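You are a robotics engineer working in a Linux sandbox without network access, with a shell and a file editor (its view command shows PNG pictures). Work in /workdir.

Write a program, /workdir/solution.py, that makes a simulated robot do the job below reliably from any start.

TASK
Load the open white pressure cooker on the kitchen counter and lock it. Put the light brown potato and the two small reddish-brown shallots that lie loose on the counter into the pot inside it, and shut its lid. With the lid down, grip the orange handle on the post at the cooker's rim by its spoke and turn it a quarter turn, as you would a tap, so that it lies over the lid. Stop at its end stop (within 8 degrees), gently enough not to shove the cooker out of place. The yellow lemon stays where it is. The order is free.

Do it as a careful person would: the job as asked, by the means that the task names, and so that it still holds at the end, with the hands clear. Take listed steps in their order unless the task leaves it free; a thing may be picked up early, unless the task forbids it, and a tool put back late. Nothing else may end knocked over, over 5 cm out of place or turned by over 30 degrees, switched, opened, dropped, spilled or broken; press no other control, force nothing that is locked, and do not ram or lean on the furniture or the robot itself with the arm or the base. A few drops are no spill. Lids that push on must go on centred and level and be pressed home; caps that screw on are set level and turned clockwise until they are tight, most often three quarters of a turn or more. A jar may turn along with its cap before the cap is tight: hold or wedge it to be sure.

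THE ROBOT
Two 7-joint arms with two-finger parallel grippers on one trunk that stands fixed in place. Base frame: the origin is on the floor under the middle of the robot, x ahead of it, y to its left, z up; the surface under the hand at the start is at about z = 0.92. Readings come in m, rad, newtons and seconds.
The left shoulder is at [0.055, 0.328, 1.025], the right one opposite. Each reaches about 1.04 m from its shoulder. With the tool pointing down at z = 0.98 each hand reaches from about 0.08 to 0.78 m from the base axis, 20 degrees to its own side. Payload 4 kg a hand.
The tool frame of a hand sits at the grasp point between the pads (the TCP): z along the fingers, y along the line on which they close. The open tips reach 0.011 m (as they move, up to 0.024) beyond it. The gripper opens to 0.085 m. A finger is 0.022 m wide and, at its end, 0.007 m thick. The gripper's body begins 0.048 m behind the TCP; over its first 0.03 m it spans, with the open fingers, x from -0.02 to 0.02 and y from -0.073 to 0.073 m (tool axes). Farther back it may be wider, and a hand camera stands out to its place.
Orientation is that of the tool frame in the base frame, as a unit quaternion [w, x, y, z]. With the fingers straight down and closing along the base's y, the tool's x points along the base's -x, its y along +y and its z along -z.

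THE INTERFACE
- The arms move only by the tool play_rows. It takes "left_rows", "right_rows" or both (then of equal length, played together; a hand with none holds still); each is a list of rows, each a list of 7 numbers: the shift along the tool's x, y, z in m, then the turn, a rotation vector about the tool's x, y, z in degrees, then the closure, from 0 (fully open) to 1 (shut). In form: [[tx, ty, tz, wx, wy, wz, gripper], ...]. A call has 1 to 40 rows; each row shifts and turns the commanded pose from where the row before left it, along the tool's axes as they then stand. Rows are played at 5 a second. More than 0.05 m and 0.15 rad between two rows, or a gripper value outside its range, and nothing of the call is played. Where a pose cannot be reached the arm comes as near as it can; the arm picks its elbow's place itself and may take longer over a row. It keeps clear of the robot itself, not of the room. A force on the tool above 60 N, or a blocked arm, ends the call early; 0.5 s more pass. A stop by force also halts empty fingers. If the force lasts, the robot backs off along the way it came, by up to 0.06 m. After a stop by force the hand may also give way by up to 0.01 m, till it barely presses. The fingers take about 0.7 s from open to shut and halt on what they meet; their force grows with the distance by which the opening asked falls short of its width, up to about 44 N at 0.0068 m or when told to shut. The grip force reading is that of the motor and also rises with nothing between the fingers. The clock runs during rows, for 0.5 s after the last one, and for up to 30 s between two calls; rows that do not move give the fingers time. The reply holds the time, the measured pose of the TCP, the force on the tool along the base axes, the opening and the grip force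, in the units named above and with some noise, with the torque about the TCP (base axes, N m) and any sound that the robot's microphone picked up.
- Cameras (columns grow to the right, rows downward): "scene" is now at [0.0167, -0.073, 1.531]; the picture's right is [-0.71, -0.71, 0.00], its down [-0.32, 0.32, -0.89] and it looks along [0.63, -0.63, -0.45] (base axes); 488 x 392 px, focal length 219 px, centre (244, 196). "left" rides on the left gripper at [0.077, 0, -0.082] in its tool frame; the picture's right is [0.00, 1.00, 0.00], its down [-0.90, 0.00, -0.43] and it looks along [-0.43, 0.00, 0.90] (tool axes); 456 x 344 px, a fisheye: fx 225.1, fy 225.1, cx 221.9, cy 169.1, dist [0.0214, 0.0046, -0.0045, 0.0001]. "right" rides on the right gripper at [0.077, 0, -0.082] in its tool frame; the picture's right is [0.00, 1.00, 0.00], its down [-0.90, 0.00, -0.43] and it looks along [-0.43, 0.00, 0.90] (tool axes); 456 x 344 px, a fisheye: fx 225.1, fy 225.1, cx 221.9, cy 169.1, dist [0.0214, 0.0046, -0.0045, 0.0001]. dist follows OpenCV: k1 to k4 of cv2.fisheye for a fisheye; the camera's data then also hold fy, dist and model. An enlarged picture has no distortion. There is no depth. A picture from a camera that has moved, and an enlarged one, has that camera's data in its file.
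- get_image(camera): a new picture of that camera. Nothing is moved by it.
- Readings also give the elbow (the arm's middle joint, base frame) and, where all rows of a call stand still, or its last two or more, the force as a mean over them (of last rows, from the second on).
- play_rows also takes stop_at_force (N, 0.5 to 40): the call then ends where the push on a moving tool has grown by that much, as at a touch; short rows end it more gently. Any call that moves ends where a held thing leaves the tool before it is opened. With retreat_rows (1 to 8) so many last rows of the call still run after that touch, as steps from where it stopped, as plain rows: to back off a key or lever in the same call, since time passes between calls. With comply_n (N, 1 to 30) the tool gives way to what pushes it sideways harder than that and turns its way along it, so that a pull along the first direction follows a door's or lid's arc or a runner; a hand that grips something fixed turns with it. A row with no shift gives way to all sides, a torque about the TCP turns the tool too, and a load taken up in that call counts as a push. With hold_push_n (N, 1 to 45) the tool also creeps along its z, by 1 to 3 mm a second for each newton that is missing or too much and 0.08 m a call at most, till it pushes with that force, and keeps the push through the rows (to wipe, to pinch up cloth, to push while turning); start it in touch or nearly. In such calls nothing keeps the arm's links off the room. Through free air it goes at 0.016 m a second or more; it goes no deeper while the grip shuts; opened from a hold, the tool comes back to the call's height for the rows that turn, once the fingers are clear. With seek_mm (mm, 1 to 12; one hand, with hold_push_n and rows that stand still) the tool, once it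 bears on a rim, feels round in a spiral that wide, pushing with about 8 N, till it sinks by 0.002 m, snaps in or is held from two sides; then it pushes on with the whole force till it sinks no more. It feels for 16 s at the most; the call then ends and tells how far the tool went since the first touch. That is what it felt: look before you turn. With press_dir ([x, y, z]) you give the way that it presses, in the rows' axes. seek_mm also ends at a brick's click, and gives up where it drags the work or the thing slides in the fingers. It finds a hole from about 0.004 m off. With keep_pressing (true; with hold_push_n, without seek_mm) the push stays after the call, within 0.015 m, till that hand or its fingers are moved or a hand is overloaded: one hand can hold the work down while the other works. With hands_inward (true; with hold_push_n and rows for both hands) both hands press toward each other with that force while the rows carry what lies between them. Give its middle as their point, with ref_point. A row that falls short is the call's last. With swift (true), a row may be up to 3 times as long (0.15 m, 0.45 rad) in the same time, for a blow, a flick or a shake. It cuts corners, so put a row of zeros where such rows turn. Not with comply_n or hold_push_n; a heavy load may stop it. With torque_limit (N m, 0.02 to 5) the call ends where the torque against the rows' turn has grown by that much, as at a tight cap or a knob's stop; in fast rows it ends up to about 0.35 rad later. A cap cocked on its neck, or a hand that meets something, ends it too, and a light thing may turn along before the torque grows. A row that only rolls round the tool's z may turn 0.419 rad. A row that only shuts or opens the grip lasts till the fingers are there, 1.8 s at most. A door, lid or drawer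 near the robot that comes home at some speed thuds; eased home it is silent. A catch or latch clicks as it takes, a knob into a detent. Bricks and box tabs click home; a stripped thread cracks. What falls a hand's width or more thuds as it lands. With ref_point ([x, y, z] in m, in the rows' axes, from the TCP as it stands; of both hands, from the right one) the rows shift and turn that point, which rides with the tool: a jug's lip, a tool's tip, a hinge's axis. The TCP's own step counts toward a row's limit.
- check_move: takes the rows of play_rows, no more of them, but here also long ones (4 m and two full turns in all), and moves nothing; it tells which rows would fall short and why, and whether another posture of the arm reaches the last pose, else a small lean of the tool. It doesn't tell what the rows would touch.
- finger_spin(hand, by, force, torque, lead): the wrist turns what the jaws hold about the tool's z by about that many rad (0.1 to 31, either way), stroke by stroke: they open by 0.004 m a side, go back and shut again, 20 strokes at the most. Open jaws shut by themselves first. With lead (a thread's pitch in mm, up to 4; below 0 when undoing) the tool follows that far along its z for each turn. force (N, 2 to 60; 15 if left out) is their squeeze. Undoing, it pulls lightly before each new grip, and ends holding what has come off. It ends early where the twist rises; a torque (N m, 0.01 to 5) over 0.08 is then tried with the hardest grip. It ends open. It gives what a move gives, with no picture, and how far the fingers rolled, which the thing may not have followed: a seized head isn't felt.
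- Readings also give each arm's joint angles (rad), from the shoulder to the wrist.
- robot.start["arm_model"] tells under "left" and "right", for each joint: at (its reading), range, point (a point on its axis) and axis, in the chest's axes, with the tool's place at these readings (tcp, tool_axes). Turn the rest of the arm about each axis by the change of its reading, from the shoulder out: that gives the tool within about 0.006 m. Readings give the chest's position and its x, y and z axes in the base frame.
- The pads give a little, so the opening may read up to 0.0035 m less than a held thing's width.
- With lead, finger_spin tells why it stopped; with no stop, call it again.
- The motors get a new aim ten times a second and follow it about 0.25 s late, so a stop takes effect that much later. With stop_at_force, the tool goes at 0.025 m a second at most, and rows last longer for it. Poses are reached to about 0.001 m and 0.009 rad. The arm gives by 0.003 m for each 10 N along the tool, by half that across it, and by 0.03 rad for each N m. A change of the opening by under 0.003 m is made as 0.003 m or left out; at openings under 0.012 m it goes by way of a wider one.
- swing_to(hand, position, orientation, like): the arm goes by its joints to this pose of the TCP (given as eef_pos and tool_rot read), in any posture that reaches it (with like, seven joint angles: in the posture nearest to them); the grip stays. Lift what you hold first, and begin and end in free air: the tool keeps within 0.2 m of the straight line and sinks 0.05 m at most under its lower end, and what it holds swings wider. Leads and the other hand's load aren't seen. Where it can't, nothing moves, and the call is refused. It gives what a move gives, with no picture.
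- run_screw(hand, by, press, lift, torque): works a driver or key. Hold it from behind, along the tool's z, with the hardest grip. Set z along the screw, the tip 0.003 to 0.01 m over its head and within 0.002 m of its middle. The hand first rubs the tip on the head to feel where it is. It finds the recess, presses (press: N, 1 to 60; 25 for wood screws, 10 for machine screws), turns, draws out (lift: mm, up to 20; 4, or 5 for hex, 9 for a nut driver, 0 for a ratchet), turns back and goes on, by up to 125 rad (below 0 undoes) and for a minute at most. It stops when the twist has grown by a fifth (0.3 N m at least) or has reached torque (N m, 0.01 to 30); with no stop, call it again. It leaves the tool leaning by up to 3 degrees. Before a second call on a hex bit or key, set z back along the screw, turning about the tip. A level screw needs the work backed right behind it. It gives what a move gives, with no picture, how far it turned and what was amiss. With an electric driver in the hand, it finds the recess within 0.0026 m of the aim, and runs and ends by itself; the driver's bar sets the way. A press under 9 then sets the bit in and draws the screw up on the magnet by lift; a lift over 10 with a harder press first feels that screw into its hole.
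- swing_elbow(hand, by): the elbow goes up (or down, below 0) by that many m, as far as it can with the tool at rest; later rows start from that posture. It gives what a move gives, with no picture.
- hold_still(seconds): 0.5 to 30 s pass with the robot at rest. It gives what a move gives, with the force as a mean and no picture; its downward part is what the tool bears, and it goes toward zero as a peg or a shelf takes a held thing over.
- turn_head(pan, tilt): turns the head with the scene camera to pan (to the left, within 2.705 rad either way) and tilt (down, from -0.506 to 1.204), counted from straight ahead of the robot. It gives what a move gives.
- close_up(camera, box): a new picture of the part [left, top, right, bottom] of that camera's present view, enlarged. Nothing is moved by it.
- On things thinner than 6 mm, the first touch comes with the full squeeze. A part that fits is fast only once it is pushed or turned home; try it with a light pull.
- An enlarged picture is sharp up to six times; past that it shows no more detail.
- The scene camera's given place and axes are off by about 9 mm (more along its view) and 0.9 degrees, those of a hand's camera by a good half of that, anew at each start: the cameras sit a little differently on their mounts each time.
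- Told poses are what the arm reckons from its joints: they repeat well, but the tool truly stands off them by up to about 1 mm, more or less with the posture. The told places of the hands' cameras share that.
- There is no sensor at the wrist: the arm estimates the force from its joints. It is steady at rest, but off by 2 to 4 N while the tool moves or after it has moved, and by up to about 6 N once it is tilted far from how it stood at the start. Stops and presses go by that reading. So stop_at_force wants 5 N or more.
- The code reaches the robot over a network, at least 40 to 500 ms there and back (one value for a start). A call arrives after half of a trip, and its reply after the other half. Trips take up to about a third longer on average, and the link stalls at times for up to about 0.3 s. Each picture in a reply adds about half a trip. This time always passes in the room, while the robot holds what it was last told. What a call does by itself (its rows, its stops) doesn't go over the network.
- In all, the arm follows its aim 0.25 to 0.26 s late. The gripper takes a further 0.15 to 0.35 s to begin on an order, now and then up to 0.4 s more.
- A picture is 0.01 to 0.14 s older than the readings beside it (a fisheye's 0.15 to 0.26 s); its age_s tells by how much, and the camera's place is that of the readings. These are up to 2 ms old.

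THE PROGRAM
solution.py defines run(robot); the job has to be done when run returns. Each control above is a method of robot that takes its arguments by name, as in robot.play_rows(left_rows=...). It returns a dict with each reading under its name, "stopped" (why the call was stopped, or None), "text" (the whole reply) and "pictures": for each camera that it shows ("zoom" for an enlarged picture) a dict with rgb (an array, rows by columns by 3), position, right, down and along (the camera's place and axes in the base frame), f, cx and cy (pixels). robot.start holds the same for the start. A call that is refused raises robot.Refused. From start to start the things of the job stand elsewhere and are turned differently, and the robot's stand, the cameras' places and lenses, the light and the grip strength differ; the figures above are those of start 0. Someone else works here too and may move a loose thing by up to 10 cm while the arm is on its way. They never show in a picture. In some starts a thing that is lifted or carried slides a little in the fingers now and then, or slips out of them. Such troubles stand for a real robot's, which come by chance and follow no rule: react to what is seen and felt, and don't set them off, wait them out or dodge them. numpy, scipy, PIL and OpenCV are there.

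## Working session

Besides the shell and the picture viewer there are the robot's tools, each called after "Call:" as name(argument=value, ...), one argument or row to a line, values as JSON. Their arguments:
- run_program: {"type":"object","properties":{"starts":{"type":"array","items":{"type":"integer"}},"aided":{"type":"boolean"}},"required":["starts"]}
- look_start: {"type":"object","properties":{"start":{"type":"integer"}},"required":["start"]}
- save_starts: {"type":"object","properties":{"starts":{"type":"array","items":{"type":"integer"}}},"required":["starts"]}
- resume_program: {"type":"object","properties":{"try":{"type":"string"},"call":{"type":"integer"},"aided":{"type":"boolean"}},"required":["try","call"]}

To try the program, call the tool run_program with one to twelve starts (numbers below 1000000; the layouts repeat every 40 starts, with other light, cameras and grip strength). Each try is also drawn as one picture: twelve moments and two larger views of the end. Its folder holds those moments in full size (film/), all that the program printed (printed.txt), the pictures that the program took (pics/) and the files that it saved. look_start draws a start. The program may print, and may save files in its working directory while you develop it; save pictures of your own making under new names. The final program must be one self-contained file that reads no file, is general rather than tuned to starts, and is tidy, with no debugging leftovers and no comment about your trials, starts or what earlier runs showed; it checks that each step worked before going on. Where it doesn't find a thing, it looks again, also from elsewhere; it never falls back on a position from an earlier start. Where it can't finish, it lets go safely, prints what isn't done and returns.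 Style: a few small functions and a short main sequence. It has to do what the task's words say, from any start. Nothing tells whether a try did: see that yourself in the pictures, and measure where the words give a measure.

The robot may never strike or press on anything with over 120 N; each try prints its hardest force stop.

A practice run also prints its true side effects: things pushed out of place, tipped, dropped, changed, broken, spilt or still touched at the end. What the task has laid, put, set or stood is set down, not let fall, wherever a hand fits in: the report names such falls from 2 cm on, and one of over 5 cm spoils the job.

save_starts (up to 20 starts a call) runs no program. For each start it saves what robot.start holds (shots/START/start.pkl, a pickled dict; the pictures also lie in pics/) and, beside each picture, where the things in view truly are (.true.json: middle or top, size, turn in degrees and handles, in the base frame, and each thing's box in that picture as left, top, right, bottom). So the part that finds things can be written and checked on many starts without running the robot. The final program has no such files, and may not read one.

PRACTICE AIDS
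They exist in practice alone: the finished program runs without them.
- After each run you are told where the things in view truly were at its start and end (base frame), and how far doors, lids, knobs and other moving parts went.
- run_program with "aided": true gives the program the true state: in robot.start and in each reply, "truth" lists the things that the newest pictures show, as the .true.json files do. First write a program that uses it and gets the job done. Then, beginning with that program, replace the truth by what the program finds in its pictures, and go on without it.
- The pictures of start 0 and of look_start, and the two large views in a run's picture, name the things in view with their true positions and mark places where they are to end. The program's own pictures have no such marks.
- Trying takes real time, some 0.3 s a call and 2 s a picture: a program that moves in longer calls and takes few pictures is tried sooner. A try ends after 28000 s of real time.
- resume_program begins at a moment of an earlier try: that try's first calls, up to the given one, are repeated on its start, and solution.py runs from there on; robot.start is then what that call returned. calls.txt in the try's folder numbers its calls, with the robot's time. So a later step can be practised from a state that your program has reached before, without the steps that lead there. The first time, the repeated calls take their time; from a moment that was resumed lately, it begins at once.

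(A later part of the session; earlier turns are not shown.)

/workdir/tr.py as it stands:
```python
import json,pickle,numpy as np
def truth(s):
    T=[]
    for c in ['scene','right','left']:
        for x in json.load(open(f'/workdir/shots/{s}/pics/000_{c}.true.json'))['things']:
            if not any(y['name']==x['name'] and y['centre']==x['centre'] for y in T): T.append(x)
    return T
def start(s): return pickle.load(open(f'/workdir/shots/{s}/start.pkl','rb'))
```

View /workdir/view/m.png

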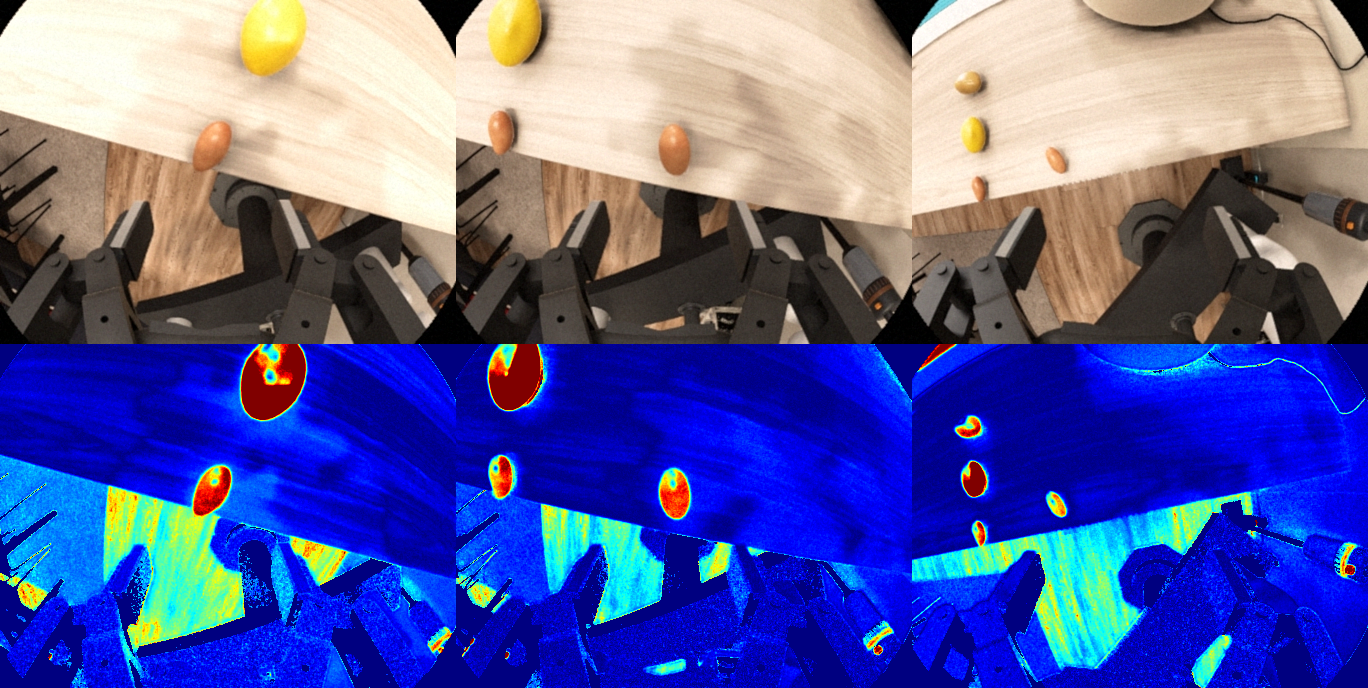

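```bash
cd /workdir && wc -l src/*.py && cat src/d_things.py && cat t_set.py
```

```text
  233 src/a_model.py
  183 src/b_plan.py
  170 src/c_see.py
   69 src/d_things.py
  112 src/e_move.py
  248 src/f_job.py
   14 src/z_collect.py
   35 src/z_dev.py
    8 src/z_res.py
    2 src/z_t1.py
    6 src/z_t2.py
   11 src/z_t3.py
   17 src/z_t4.py
 1108 total


def outlines(view, kind, places, height):
    """Outline points, relative to the middle, of a thing at each place (x, y, yaw)."""
    length, width = KINDS[kind][:2]
    middles = np.c_[places[:, :2], np.full(len(places), height)]
    axes = turn(Z, places[:, 2]) * [length / 2, width / 2, 0.46 * width]
    sight = unit(np.linalg.solve(axes, (middles - view.place)[..., None])[..., 0])
    across = unit(np.cross(sight, [0.99, 0.1, 0.0]))
    basis = np.stack([across, np.cross(sight, across), sight], 1)
    return middles[:, None], circle(24) @ basis @ np.swapaxes(axes, -1, -2)


def outline_scores(view, likeness, kind, places, height):
    """How much more the colour shows inside the outline than just outside, at each place."""
    middles, outline = outlines(view, kind, places, height)
    weights = {0.4: 0.2, 0.75: 0.4, 0.92: 0.4, 1.08: -0.35, 1.2: -0.35, 1.45: -0.3}
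    return sum(weight * sample(likeness, view.pixels(middles + scale * outline), 0).mean(1)
               for scale, weight in weights.items())


def find_things(view, level, region):
    """Things that lie at a level; region tells which points (n, 3) may be their middles."""
    hue, strength = view.hue()
    pale = ((strength < 0.15) & (view.brightness() > 0.4)).astype(float)
    grid = np.mgrid[-0.1:1.3:0.007, -1.1:0.6:0.007].reshape(2, -1).T
    nudges = np.mgrid[-2:3, -2:3, -2:3].reshape(3, -1).T * [0.003, 0.003, 0.15]
    found = []
    for kind, (length, width, low, high) in KINDS.items():
        height = level + 0.46 * width
        likeness = np.clip((strength - 0.1) / 0.1, 0, 1) * (hue > low) * (hue < high)
        likeness = cv2.morphologyEx(likeness, cv2.MORPH_CLOSE, np.ones((3, 3)))
        middles = np.c_[grid, np.full(len(grid), height)]
        middles = middles[sample(cv2.blur(likeness, (7, 7)), view.pixels(middles), 0) > 0.4]
        middles = middles[region(middles)]
        places = np.c_[np.repeat(middles[:, :2], 6, 0), np.tile(np.arange(6) * np.pi / 6, len(middles))]
        scores = outline_scores(view, likeness, kind, places, height)
        while len(places) and scores.max() > 0.35:
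            best = places[scores.argmax()]
            for scale in (1, 0.5, 0.25):
                near = best + scale * nudges
                near_scores = outline_scores(view, likeness, kind, near, height)
                best = near[near_scores.argmax()]
            thing = Thing(kind, np.r_[best[:2], height], turn(Z, best[2]) @ X, near_scores.max())
            middle, outline = outlines(view, kind, best[None], height)
            on_counter = sample(pale, view.pixels(middle + 1.5 * outline), 0).mean() > 0.3
            if thing.score > (0.5 if level > COUNTER_Z else 0.62 if on_counter else 1):
                found.append(thing)
            apart = thing.distance(np.c_[places[:, :2], np.full(len(places), height)]) > 0.4 * width
            places, scores = places[apart], scores[apart]
    return found


def in_sight(view, cooker, middles):
    """Which places on the counter the camera sees from above, past the cooker and the fingers."""
    sight = middles[:, None] + np.linspace(0, 1, 30)[:, None] * (view.place - middles)[:, None]
    across, down = (view.pixels(middles) / view.rgb.shape[1::-1]).T
    return ((unit(view.place - middles)[:, 2] > 0.3) & (cooker.distance(sight).min(1) > 0)
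            & (norm(middles[:, :2] - cooker.foot[:2]) > 0.16)
            & (np.abs(across - 0.5) < 0.46) & (down > 0.05) & (down < 0.72))


def things_on_counter(view, cooker):
    return find_things(view, COUNTER_Z, lambda middles: in_sight(view, cooker, middles))


def things_in_pot(view, cooker):
    return find_things(view, COUNTER_Z + POT_FLOOR,
                       lambda middles: norm(middles[:, :2] - cooker.foot[:2]) < POT_RADIUS)
# labelled detections over all run pictures: python3 t_set.py [runglob]
from tr import *; import dev,glob,re,sys,os
from multiprocessing import Pool
src=open('src/a_model.py').read()+open('src/c_see.py').read()+open(os.environ.get('D','src/d_things.py')).read()
exec(src)
def items(pat):
    for d in sorted(glob.glob(f'runs/{pat}')):
        if not os.path.exists(d+'/log.txt'): continue
        L=[l for l in open(d+'/log.txt') if l.startswith('fit_cooker') and 'lid 60.00' in l]
        if not L: continue
        n=[float(x) for x in re.findall(r'-?\d+\.\d*',L[0])]; s=int(d.split('start')[1])%40
        P=sorted(glob.glob(d+'/pics/*.png')); ids={int(os.path.basename(p)[:3]) for p in P if 'zoom' in p}
        for p in P:
            i=int(os.path.basename(p)[:3])
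            if 'right' in p and i>0 and i+1 not in ids: yield p,s,n[-6:]
def job(a):
    p,s,m=a; T=truth(s); pot=[x for x in T if x['name']=='cooker pot'][0]; C=Cooker(np.array([*pot['centre'][:2],0.92]),np.pi/4,np.radians(64.9))
    v=View(dev.load(p),np.array(m))
    if norm((v.place-C.foot)[:2])<0.2 and v.place[2]>1.2: return []
    T=[x for x in T if x['name'] in('potato','shallot')]+[dict(name='lemon',centre=C.foot+[0.12,0.483,0.024],yaw=127)]
    out=[]
    for f in things_on_counter(v,C):
        t=min([x for x in T if x['name']==f.kind],key=lambda x:norm(x['centre']-f.middle)); e=norm((f.middle-t['centre'])[:2])*1000
        ye=(np.degrees(np.arctan2(f.axis[1],f.axis[0]))-t['yaw']+90)%180-90
        out.append((p[5:].replace('/pics',''),f.kind,f.score,getattr(f,'share',0),e,ye,norm(v.place-f.middle)))
    return out
if __name__=='__main__':
    R=sum(Pool(2).map(job,list(items(sys.argv[1] if len(sys.argv)>1 else '*'))),[])
    for k in KINDS:
        t=[r for r in R if r[1]==k and r[4]<25]; near=[r for r in t if r[6]<0.24]
        print(k,len(t),'score',np.percentile([r[2] for r in t],[0,5,50]).round(2),'share',np.percentile([r[3] for r in t],[0,5,50]).round(2),'near err',np.percentile([r[4] for r in near],[50,100]).round(1),'yaw',np.percentile([abs(r[5]) for r in near],[50,100]).round(),'all',np.percentile([r[4] for r in t],[50,95,100]).round(1),np.percentile([abs(r[5]) for r in t],[50,95,100]).round())
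    f=lambda r:'%s %s s%.2f p%.2f e%.0f y%.0f d%.2f'%r
    print('false:',*[f(r) for r in sorted(R,key=lambda r:-r[3]) if r[4]>=25][:12],sep='\n  ')
    print('weak:',*[f(r) for r in R if r[4]<25 and (r[2]<0.68 or r[3]<0.6)][:14],sep='\n  ')
```

```bash
cd /workdir && cat src/f_job.py
```

```text
# ---------------------------------------------------------------- finding the cooker and the things

def find_cooker(arm):
    """Look round from above the hand's starting place until the cooker shows."""
    home, heading = np.array(arm.robot.start["right_eef_pos"]), arm.robot.start["head pan, tilt"][0]
    for rise, aside in [(0.25, 0), (0.32, 0.5), (0.32, -0.4), (0.4, 0), (0.25, 1.0)]:
        target = turn(Z, heading + aside) @ (0.9 * X) + (COUNTER_Z + MOUTH_HEIGHT) * Z
        cooker = spot_cooker(arm.look_from(home + rise * Z + 0.05 * Y, target))
        if cooker is not None:
            return cooker
    raise Trouble("the cooker was not found")


def measure_lid(arm):
    """Look at the lid from the side and note its angle."""
    cooker = arm.plan.cooker
    middle = cooker.point((-0.04 * cooker.lid, 0, 0.23 + 0.09 * cooker.lid))
    for x, y, rise in [(0.08, 0.4, 0.1), (0.2, 0.35, 0.06), (-0.02, 0.42, 0.14)]:
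        view = arm.look_from(middle + cooker.axes @ (x, y, rise), middle)
        angle, contrast = lid_angle(View(arm.enlarge(view, middle, 0.22), arm.mount), cooker)
        if contrast > 0.35:
            cooker.lid = angle if angle > np.radians(1.2) else 0.0
            return
    raise Trouble("the lid was not seen")


def measure_cooker(arm):
    """Fix the open cooker's place and the camera's mount from several sides."""
    for _ in range(3):
        cooker = arm.plan.cooker = find_cooker(arm)
        cooker.lid = np.radians(60)
        mouth = cooker.point(MOUTH_HEIGHT * Z + 0.03 * Y)
        pictures = []
        for eye, side in [((0.05, 0.36, 0.5), X), ((0.2, 0.2, 0.45), Z),
                          ((0.1, 0.24, 0.42), -X), ((0.08, 0.28, 0.5), -Z)]:
            view = arm.look_from(cooker.point(eye), mouth, cooker.axes @ side)
            pictures.append(arm.enlarge(view, mouth, 0.19))
        fitted, mount, points = fit_cooker(pictures, cooker, arm.mount, [0.02, 0.02, 0.001, 0.1, 0], 1)
        if points > 140:
            arm.plan.cooker, arm.mount = fitted, mount
            return measure_lid(arm)
    raise Trouble("the cooker could not be measured")


def cooker_moved(arm, picture):
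    """Whether the cooker's mouth fails to show where it should."""
    fitted, _, points = fit_cooker([picture], arm.plan.cooker, arm.mount, [0.01, 0.01, 0, 0, 0])
    return points < 8 or norm(fitted.foot - arm.plan.cooker.foot) > 0.007


def note_things(arm, view):
    """Bring the list of things on the counter up to date; returns those in this view."""
    plan = arm.plan
    seen = things_on_counter(view, plan.cooker)
    unseen = [old for old in plan.things if not in_sight(view, plan.cooker, old.middle[None])]
    plan.things = seen + [old for old in unseen if all(new.distance(old.middle) > 0 for new in seen)]
    return seen


def of_kind(things, kind):
    return [thing for thing in things if thing.kind == kind]


def search(arm, numbers):
    """Look over the counter until so many things of each kind are known; tells if they are."""
    def enough():
        return all(len(of_kind(arm.plan.things, kind)) >= number for kind, number in numbers.items())

    for x, y in [(0.1, 0.3), (0.42, 0.18), (-0.18, 0.28), (0.4, -0.12), (0.25, 0.3), (0.6, 0.25)]:
        if enough():
            break
        target = arm.plan.cooker.point((x, y, 0))
        note_things(arm, arm.look_from(target + 0.42 * Z - 0.06 * unit(target * [1, 1, 0]), target))
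    return enough()


def look_into_pot(arm, attempt):
    """What lies in the pot, seen from another side at each attempt."""
    for _ in range(2):
        cooker = arm.plan.cooker
        eye = cooker.point((0.02, 0.02, 0.42)) + turn(Z, 2.0 * attempt) @ (0.02 * Y)
        view = arm.look_from(eye, cooker.point(POT_FLOOR * Z))
        zoom = arm.enlarge(view, cooker.point(MOUTH_HEIGHT * Z), 0.17)
        if not cooker_moved(arm, zoom):
            return things_in_pot(View(zoom, arm.mount), cooker)
        measure_cooker(arm)
    raise Trouble("the pot cannot be seen into")


# ---------------------------------------------------------------- the job

def pick(arm, thing):
    """Grip a thing and lift it, if a close look still shows it there; tells if it is held."""
    postures = arm.plan.grasp(arm.posture, thing)
    arm.open_to(thing.jaw_opening)
    arm.travel(postures[0])
    seen = [new for new in of_kind(note_things(arm, arm.view()), thing.kind)
            if norm(new.middle - thing.middle) < 0.012 and abs(new.axis @ thing.axis) > 0.94]
    if not seen:
        return False
    hover, grip, lifted = [(place + seen[0].middle - thing.middle, axes)
                           for place, axes in arm.poses(postures)]
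    arm.follow([hover])
    if not arm.follow([grip], stop_at_force=8):
        arm.open_to(0)
        arm.load = Thing(thing.kind, in_tool(seen[0].middle, *grip), seen[0].axis @ grip[1])
        if arm.has_load():
            arm.plan.things = [other for other in arm.plan.things if other is not seen[0]]
            arm.follow([lifted], step=0.01)
            arm.lift_posture = arm.posture
    if not arm.has_load():
        arm.back_off(thing.jaw_opening)
        note_things(arm, arm.view())
    return arm.has_load()


def lower(arm, postures):
    """Go down into the pot, let go once the load rests there, and come back up."""
    way = arm.poses(between(postures, 3))
    place, axes = way[-1]
    if not arm.follow(way[1:-2], stop_at_force=12):
        arm.follow([way[-2], (place - 0.015 * Z, axes)], stop_at_force=6)
    if arm.pose[0][2] < place[2] + 0.035:
        arm.open_to(arm.opening + 0.018)
        arm.load = None
    arm.follow([pose for pose in way[::-1] if pose[0][2] > arm.pose[0][2]], step=0.012)


def put(arm, contents):
    """Carry the load into the pot, unless it is lost on the way."""
    for attempt in range(3):
        postures = arm.plan.stow(arm.posture, arm.load, contents)
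        arm.travel(postures[0])
        if arm.has_load() and (attempt or not cooker_moved(arm, arm.view().picture)):
            lower(arm, postures)
        if arm.has_load():
            measure_cooker(arm)
        if not arm.has_load():
            return
    raise Trouble(f"the {arm.load.kind} does not go into the pot")


def load_pot(arm):
    measure_cooker(arm)
    search(arm, {**WANTED, "lemon": 1})
    contents = []
    for kind, number in WANTED.items():
        for attempt in range(10):
            if search(arm, {kind: 1}):
                if not pick(arm, max(of_kind(arm.plan.things, kind), key=lambda thing: thing.score)):
                    continue
                put(arm, contents)
            contents = look_into_pot(arm, attempt)
            if len(of_kind(contents, kind)) >= number:
                break
        else:
            raise Trouble(f"a {kind} is still missing")


def take_hold(arm, pose, width):
    """Move onto a handle and grip it; tells whether something of its width is held."""
    if arm.follow([pose], stop_at_force=8):
        return False
    arm.open_to(0)
    return abs(arm.opening - width) < 0.006


def shut_lid(arm):
    for _ in range(3):
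        cooker, postures = arm.plan.cooker, arm.plan.lid_sweep(arm.posture)
        arm.open_to(0.045)
        arm.travel(postures[0])
        if take_hold(arm, arm.poses(postures)[1], BAR_WIDTH):
            hinge, axis = in_tool(cooker.point(HINGE), *arm.pose), cooker.axes @ Y
            last = min(cooker.lid, 0.07)
            if not arm.turn_about(hinge, axis, cooker.lid - last, 0.03):
                arm.turn_about(hinge, axis, last + 0.03, 0.003, stop_at_force=14)
                cooker.lid = 0.0
        arm.back_off(0.045)
        measure_lid(arm)
        if not cooker.lid:
            return
    raise Trouble("the lid stays open")


def measure_lock(arm, freedom):
    """Fit the cooker to the spoke as it shows from above; tells whether it was seen."""
    cooker = arm.plan.cooker
    zoom = arm.enlarge(arm.view(), spoke_points(cooker, cooker.lock).mean(0), 0.07)
    fitted, _, points = fit_cooker([zoom], cooker, arm.mount, freedom)
    if points > 10:
        arm.plan.cooker = fitted
    return points > 10


def lock_lid(arm):
    for _ in range(4):
        planned, postures = arm.plan.cooker, arm.plan.lock_sweep(arm.posture)
        arm.open_to(0.045)
        arm.travel(postures[0])
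        measure_lock(arm, [0.01, 0.01, 0, 0.02, 0])
        cooker = arm.plan.cooker
        hover, grip = [(cooker.point(in_tool(place, planned.foot, planned.axes)),
                        cooker.axes @ planned.axes.T @ axes) for place, axes in arm.poses(postures[:2])]
        arm.follow([hover])
        if take_hold(arm, grip, 2 * SPOKE_HALF[1]):
            post, last = in_tool(cooker.point(POST), *arm.pose), min(LOCKED - cooker.lock, 0.3)
            if not arm.turn_about(post, Z, LOCKED - cooker.lock - last, 0.05):
                arm.turn_about(post, Z, last + 0.1, 0.015, torque_limit=1.7)
                cooker.lock = LOCKED
        arm.back_off(0.045)
        if measure_lock(arm, [0.01, 0.01, 0, 0, 0.3]) and arm.plan.cooker.lock > LOCKED - np.radians(4):
            return
    raise Trouble("the handle does not reach its stop")


def let_go(arm):
    """Set down what is held where it was taken from, open the hand and draw it back."""
    try:
        if arm.has_load():
            arm.travel(arm.lift_posture)
            place, axes = arm.pose
            arm.follow([(place - 0.09 * Z, axes)], stop_at_force=6)
        if arm.closure > 0.9:
            arm.back_off(min(arm.opening + 0.025, FULL_OPENING))
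    except (Trouble, arm.robot.Refused) as trouble:
        print(f"The hand could not be cleared: {trouble}.")


def clear_hand(arm):
    cooker = arm.plan.cooker
    arm.look_from(cooker.point((0.1, 0.36, 0.52)), cooker.point(POST))


def run(robot):
    arm = Arm(robot)
    steps = [("loading the pot", load_pot), ("shutting the lid", shut_lid),
             ("locking the lid", lock_lid), ("clearing the hand", clear_hand)]
    for done, (_, step) in enumerate(steps):
        try:
            step(arm)
        except (Trouble, robot.Refused) as trouble:
            let_go(arm)
            print(f"Not done: {', '.join(name for name, _ in steps[done:])} ({trouble}).")
            return
    print("The cooker is loaded, shut and locked.")
```

```bash
cd /workdir && cat src/a_model.py src/e_move.py
```

```text
"""Load the pressure cooker with the potato and the shallots, shut its lid and lock it.

The right arm does the work and its hand camera does the seeing. Postures and routes are
optimised against a simple distance model of the hand, the arm, the cooker and the counter.
"""
from collections import Counter
from dataclasses import dataclass

import cv2
import numpy as np
from scipy.ndimage import map_coordinates
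from scipy.optimize import least_squares
from scipy.spatial.transform import Rotation

X, Y, Z = np.eye(3)
COUNTER_Z = 0.92
TRUNK_RADIUS = 0.1
FULL_OPENING = 0.085
CAMERA_PLACE = np.array([0.077, 0.0, -0.082])
CAMERA_AIM = np.array([-0.21, 0.0, 0.978])  # line of sight that passes above the fingers

# The cooker in its own frame: origin on the counter under the pot, x to the control panel,
# y to the lock. The lid's frame has its origin on the hinge and matches it when shut.
MOUTH_RADIUS, MOUTH_HEIGHT = 0.126, 0.214
POT_RADIUS, POT_FLOOR = 0.104, 0.04
HINGE = np.array([-0.165, 0.0, 0.228])
LID_MIDDLE, LID_RADIUS = np.array([0.165, 0.0, 0.0]), 0.157
LID_BAR, BAR_WIDTH = np.array([0.265, 0.0, 0.0775]), 0.017
POST = np.array([0.0, 0.172, 0.272])
SPOKE_MIDDLE, SPOKE_HALF = np.array([-0.029, 0.0, 0.0]), np.array([0.039, 0.010, 0.0072])
SPOKE_HOLD, LOCKED = np.array([-0.048, 0.0, 0.0]), np.pi / 2

# Length and width (m) and the range of hue (degrees, see View.hue) of what lies about.
KINDS = {"shallot": (0.058, 0.031, 20, 55), "potato": (0.078, 0.052, 55, 77),
         "lemon": (0.072, 0.05, 77, 105)}
WANTED = {"shallot": 2, "potato": 1}


class Trouble(Exception):
    """A step could not be done."""


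# ---------------------------------------------------------------- geometry

def norm(v):
    return np.sqrt(np.einsum("...i,...i->...", v, v))


def unit(v):
    return v / norm(v)[..., None]


def turn(axis, angle):
    """Rotation matrices about a unit axis, one for each angle."""
    cross = np.cross(np.eye(3), axis)
    angle = np.asarray(angle, float)[..., None, None]
    return np.eye(3) + np.sin(angle) * cross + (1 - np.cos(angle)) * (cross @ cross)


def box_distance(*offsets_and_halves):
    """Signed distance to a box, given (offset from its middle, half size) for each axis."""
    beyond = [np.abs(offset) - half for offset, half in offsets_and_halves]
    outside = np.sqrt(sum(np.maximum(b, 0) ** 2 for b in beyond))
    return outside + np.minimum(np.maximum.reduce(beyond), 0)


def shortfall(value, wanted):
    return np.maximum(wanted - value, 0)


@dataclass
class Thing:
    """A vegetable or fruit: an elongated round body."""
    kind: str
    middle: np.ndarray
    axis: np.ndarray
    score: float = 0.0

    @property
    def length(self):
        return KINDS[self.kind][0]

    @property
    def width(self):
        return KINDS[self.kind][1]

    @property
    def jaw_opening(self):
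        return min(self.width + 0.034, FULL_OPENING)

    def balls(self):
        reach = (self.length - self.width) / 2
        return self.middle + np.outer([-reach, 0, reach], self.axis), np.full(3, self.width / 2)

    def distance(self, points):
        offset = points - self.middle
        reach = (self.length - self.width) / 2
        along = np.clip(offset @ self.axis, -reach, reach)
        return norm(offset - along[..., None] * self.axis) - self.width / 2


@dataclass
class Cooker:
    foot: np.ndarray
    yaw: float = 0.0
    lid: float = 0.0
    lock: float = 0.0

    @property
    def axes(self):
        return turn(Z, self.yaw)

    def point(self, local):
        return self.foot + np.asarray(local) @ self.axes.T

    def lid_frame(self, angle):
        return self.point(HINGE), self.axes @ turn(-Y, angle)

    def lock_frame(self, angle):
        return self.point(POST), self.axes @ turn(Z, angle)

    def body_distance(self, points):
        """Distance to the body with its pot, panel and lock, and to the wall and shelf behind."""
        x, y, z = np.moveaxis((points - self.foot) @ self.axes, -1, 0)
        radius = np.hypot(x, y)
        return np.minimum.reduce([
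            box_distance((radius - (0.16 + POT_RADIUS) / 2, (0.16 - POT_RADIUS) / 2), (z, 0.207)),
            box_distance((radius - 0.142, 0.016), (z, MOUTH_HEIGHT)),
            box_distance((x - 0.16, 0.016), (y, 0.045), (z - 0.12, 0.07)),
            box_distance((x - 0.18, 0.018), (y, 0.018), (z - 0.125, 0.018)),
            box_distance((x, 0.025), (np.abs(y) - 0.168, 0.022), (z - 0.19, 0.025)),
            box_distance((x + 0.8, 0.5), (y, 0.45), (z - 0.92, 0.5)),
            x + 0.45])

    def lock_distance(self, points):
        post, axes = self.lock_frame(self.lock)
        x, y, z = np.moveaxis((points - post) @ axes - SPOKE_MIDDLE, -1, 0)
        return box_distance((x, SPOKE_HALF[0]), (y, SPOKE_HALF[1]), (z + 0.03, SPOKE_HALF[2] + 0.03))

    def lid_distance(self, points, angle, with_handle=True):
        hinge, axes = self.lid_frame(angle)
        x, y, z = np.moveaxis((points - hinge) @ axes, -1, 0)
        distance = box_distance((np.hypot(x - LID_MIDDLE[0], y), LID_RADIUS), (z - 0.013, 0.026))
        if with_handle:
            handle = box_distance((x - LID_BAR[0], 0.01), (y, 0.055), (z - 0.06, 0.028))
            distance = np.minimum(distance, handle)
        return distance

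    def distance(self, points):
        return np.minimum.reduce([self.body_distance(points), self.lock_distance(points),
                                  self.lid_distance(points, self.lid)])


# ---------------------------------------------------------------- arm model and planning

def tip_reach(opening):
    """How far the fingertips stand beyond the TCP."""
    return 0.024 - 0.013 * (opening / FULL_OPENING) ** 2.2


def hand_balls(opening):
    """Balls (tool frame) that cover the hand; the first four are the fingertips' corners."""
    half, tip = opening / 2, tip_reach(opening)
    paired = [(0.007, half + 0.004, tip - 0.004, 0.004), (-0.007, half + 0.004, tip - 0.004, 0.004),
              (0, half + 0.006, tip - 0.024, 0.011), (0, half + 0.018, tip - 0.054, 0.018),
              (0, 0.052, -0.08, 0.022), (0.058, 0.028, -0.153, 0.021)]
    single = [(0, 0, -0.08, 0.032), (0.082, 0, -0.1, 0.02), (-0.038, 0, -0.103, 0.022),
              (0, 0, -0.12, 0.04), (0, 0, -0.16, 0.04), (0, 0, -0.2, 0.042), (0, 0, -0.25, 0.046)]
    balls = np.array([(x, side * y, z, r) for x, y, z, r in paired for side in (1, -1)] + single)
    return balls[:, :3], balls[:, 3]


def minimise(terms, guesses, steps=40):
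    """Levenberg-Marquardt on many guesses at once; returns the best of them, in order."""
    shape, size = guesses.shape[1:], guesses[0].size
    values = guesses.reshape(-1, size).copy()

    def residuals(batch):
        parts = terms(batch.reshape(-1, *shape))
        return np.hstack([part.reshape(len(batch), -1) for part in parts])

    errors, damping = residuals(values), np.ones(len(values))
    for step in range(steps):
        nudged = (values[:, None] + 1e-4 * np.eye(size)).reshape(-1, size)
        slopes = (residuals(nudged).reshape(len(values), size, -1) - errors[:, None]) / 1e-4
        normal = slopes @ slopes.transpose(0, 2, 1) + damping[:, None, None] * np.eye(size)
        change = np.linalg.solve(normal, slopes @ errors[..., None])[..., 0]
        trial = values - change / np.maximum(np.abs(change).max(1, keepdims=True) / 0.5, 1)
        trial_errors = residuals(trial)
        better = norm(trial_errors) < norm(errors)
        values[better], errors[better] = trial[better], trial_errors[better]
        damping *= np.where(better, 0.4, 5.0)
        keep = np.argsort(norm(errors))[:max(4, len(values) // 2) if step % 15 == 14 else None]
        values, errors, damping = values[keep], errors[keep], damping[keep]
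    return values.reshape(-1, *shape)


class ArmModel:
    """Kinematics of the right arm, for arrays of postures."""

    def __init__(self, start):
        model, chest = start["arm_model"]["right"], np.array(start["chest position"])
        self.rest = np.array(model["at"])
        self.low, self.high = np.array(model["range"]).T
        self.points, self.axes = np.array(model["point"]) + chest, unit(np.array(model["axis"]))
        self.tcp = np.array(model["tcp"]) + chest
        self.tool = Rotation.from_matrix(np.array(model["tool_axes"]).T).as_matrix()

    def forward(self, postures):
        """TCP, tool axes and the shoulder, elbow and wrist points."""
        axes, shift, joints = np.eye(3), np.zeros(3), []
        for i, point in enumerate(self.points):
            joints.append(axes @ point + shift)
            axes = axes @ turn(self.axes[i], postures[..., i] - self.rest[i])
            shift = joints[-1] - axes @ point
        return axes @ self.tcp + shift, axes @ self.tool, np.stack(joints[1::2], -2)

    def balls(self, postures, hand):
        """Centres and radii of the hand's balls followed by those of the arm."""
        tcp, axes, joints = self.forward(postures)
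        mix = np.array([[.5, .5, 0], [.25, .75, 0], [0, 1, 0], [0, .75, .25], [0, .5, .5],
                        [0, .25, .75], [0, 0, 1]])
        centres = [tcp[..., None, :] + hand[0] @ np.swapaxes(axes, -1, -2), mix @ joints]
        return np.concatenate(centres, -2), np.r_[hand[1], .06, .06, .07, .06, .055, .055, .06]

    def strain(self, postures):
        """Residuals that keep a posture off the limits, the trunk and a straight elbow or wrist."""
        joints = self.forward(postures)[2]
        room = np.minimum(postures - self.low, self.high - postures)
        return [2 * shortfall(room, 0.45), 30 * shortfall(room, 0.15),
                8 * shortfall(postures[..., 3], 0.45), 4 * shortfall(postures[..., 5], 0.45),
                40 * shortfall(norm(joints[..., 1:, :2]), TRUNK_RADIUS + 0.11),
                3 * shortfall(joints[..., 1, 2], 1.3)]


# ---------------------------------------------------------------- moving

class Arm:
    """The right arm and its camera."""

    def __init__(self, robot):
        self.robot, self.state = robot, robot.start
        self.plan = Planner(robot.start)
        self.mount = np.zeros(6)
        self.closure = 0.0
        self.load = self.lift_posture = None

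    @property
    def posture(self):
        return np.array(self.state["right_joint angles"])

    @property
    def opening(self):
        return self.state["right_grip_width"]

    @property
    def pose(self):
        axes = Rotation.from_quat(np.roll(self.state["right_tool_rot"], -1)).as_matrix()
        return np.array(self.state["right_eef_pos"]), axes

    def poses(self, postures):
        return list(zip(*self.plan.arm.forward(np.array(postures))[:2]))

    def play(self, rows, **options):
        """Play rows; returns why they were stopped, or None."""
        for first in range(0, len(rows), 40):
            batch = [[*map(float, row), self.closure] for row in rows[first:first + 40]]
            self.state = self.robot.play_rows(right_rows=batch, **options)
            if self.state["stopped"]:
                break
        return self.state["stopped"]

    def open_to(self, opening):
        self.closure = float(np.clip(1 - opening / FULL_OPENING, 0, 1))
        self.play(np.zeros((2, 6)))

    def follow(self, poses, step=0.015, **options):
        """Move the tool in straight lines through the poses."""
        (place, axes), rows = self.pose, []
        for goal, goal_axes in poses:
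            twist = Rotation.from_matrix(axes.T @ goal_axes).as_rotvec()
            count = int(max(norm(goal - place), 0.2 * norm(twist)) / step) + 1
            for _ in range(count):
                rows.append(np.r_[(goal - place) @ axes / count, np.degrees(twist) / count])
                axes = axes @ Rotation.from_rotvec(twist / count).as_matrix()
            place = goal
        return self.play(rows, **options)

    def turn_about(self, pivot, axis, angle, step, **options):
        """Turn the tool with the part it holds; the part's pivot is given in the tool's frame."""
        count = int(abs(angle) / step) + 1
        row = np.r_[0, 0, 0, np.degrees(angle / count) * axis @ self.pose[1]]
        return self.play([row] * count, ref_point=pivot.tolist(), **options)

    def swing(self, start, goal):
        """Go by the joints in short steps; a step that is refused is made by rows."""
        steps = between(np.array([start, goal]), int(np.abs(goal - start).max() / 0.75) + 1)
        for step in zip(steps, steps[1:]):
            place, axes = self.poses(step)[1]
            try:
                self.state = self.robot.swing_to(
                    hand="right", position=place.tolist(), like=step[1].tolist(),
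                    orientation=np.roll(Rotation.from_matrix(axes).as_quat(), 1).tolist())
            except self.robot.Refused:
                self.follow(self.poses(between(np.array(step), 6))[1:])
            if self.state["stopped"]:
                break
        return self.state["stopped"]

    def travel(self, goal):
        """Take a free route to a posture, and a new one where it is stopped on the way."""
        for _ in range(3):
            hand = with_load(hand_balls(max(self.opening, 0.02)), self.load)
            way = self.plan.route(self.posture, goal, hand)
            if not any(self.swing(start, end) for start, end in zip(way, way[1:])):
                return
        raise Trouble(f"the arm is hindered ({self.state['stopped']})")

    def has_load(self):
        """Whether the load is still between the fingers; one that is gone is forgotten."""
        if self.load is not None and not 0.6 * self.load.width < self.opening < 0.9 * self.load.length:
            self.load = None
        return self.load is not None

    def back_off(self, opening, distance=0.07):
        self.open_to(opening)
        self.load = None
        place, axes = self.pose
        self.follow([(place - distance * axes[:, 2], axes)])

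    def look_from(self, eye, target, side=None):
        self.travel(self.plan.view(self.posture, eye, target, side))
        return self.view()

    def view(self):
        self.state = self.robot.hold_still(seconds=0.5)
        return View(self.robot.get_image(camera="right")["pictures"]["right"], self.mount)

    def enlarge(self, view, middle, radius):
        """An enlarged picture of what lies within radius of a point."""
        half = view.focal * np.arctan(radius / norm(middle - view.place))
        limit = np.array(view.rgb.shape[1::-1])
        centre = np.clip(view.pixels(middle), 20, limit - 20)
        box = np.r_[np.maximum(centre - half, 0), np.minimum(centre + half, limit)]
        return self.robot.close_up(camera="right", box=box.astype(int).tolist())["pictures"]["zoom"]
```

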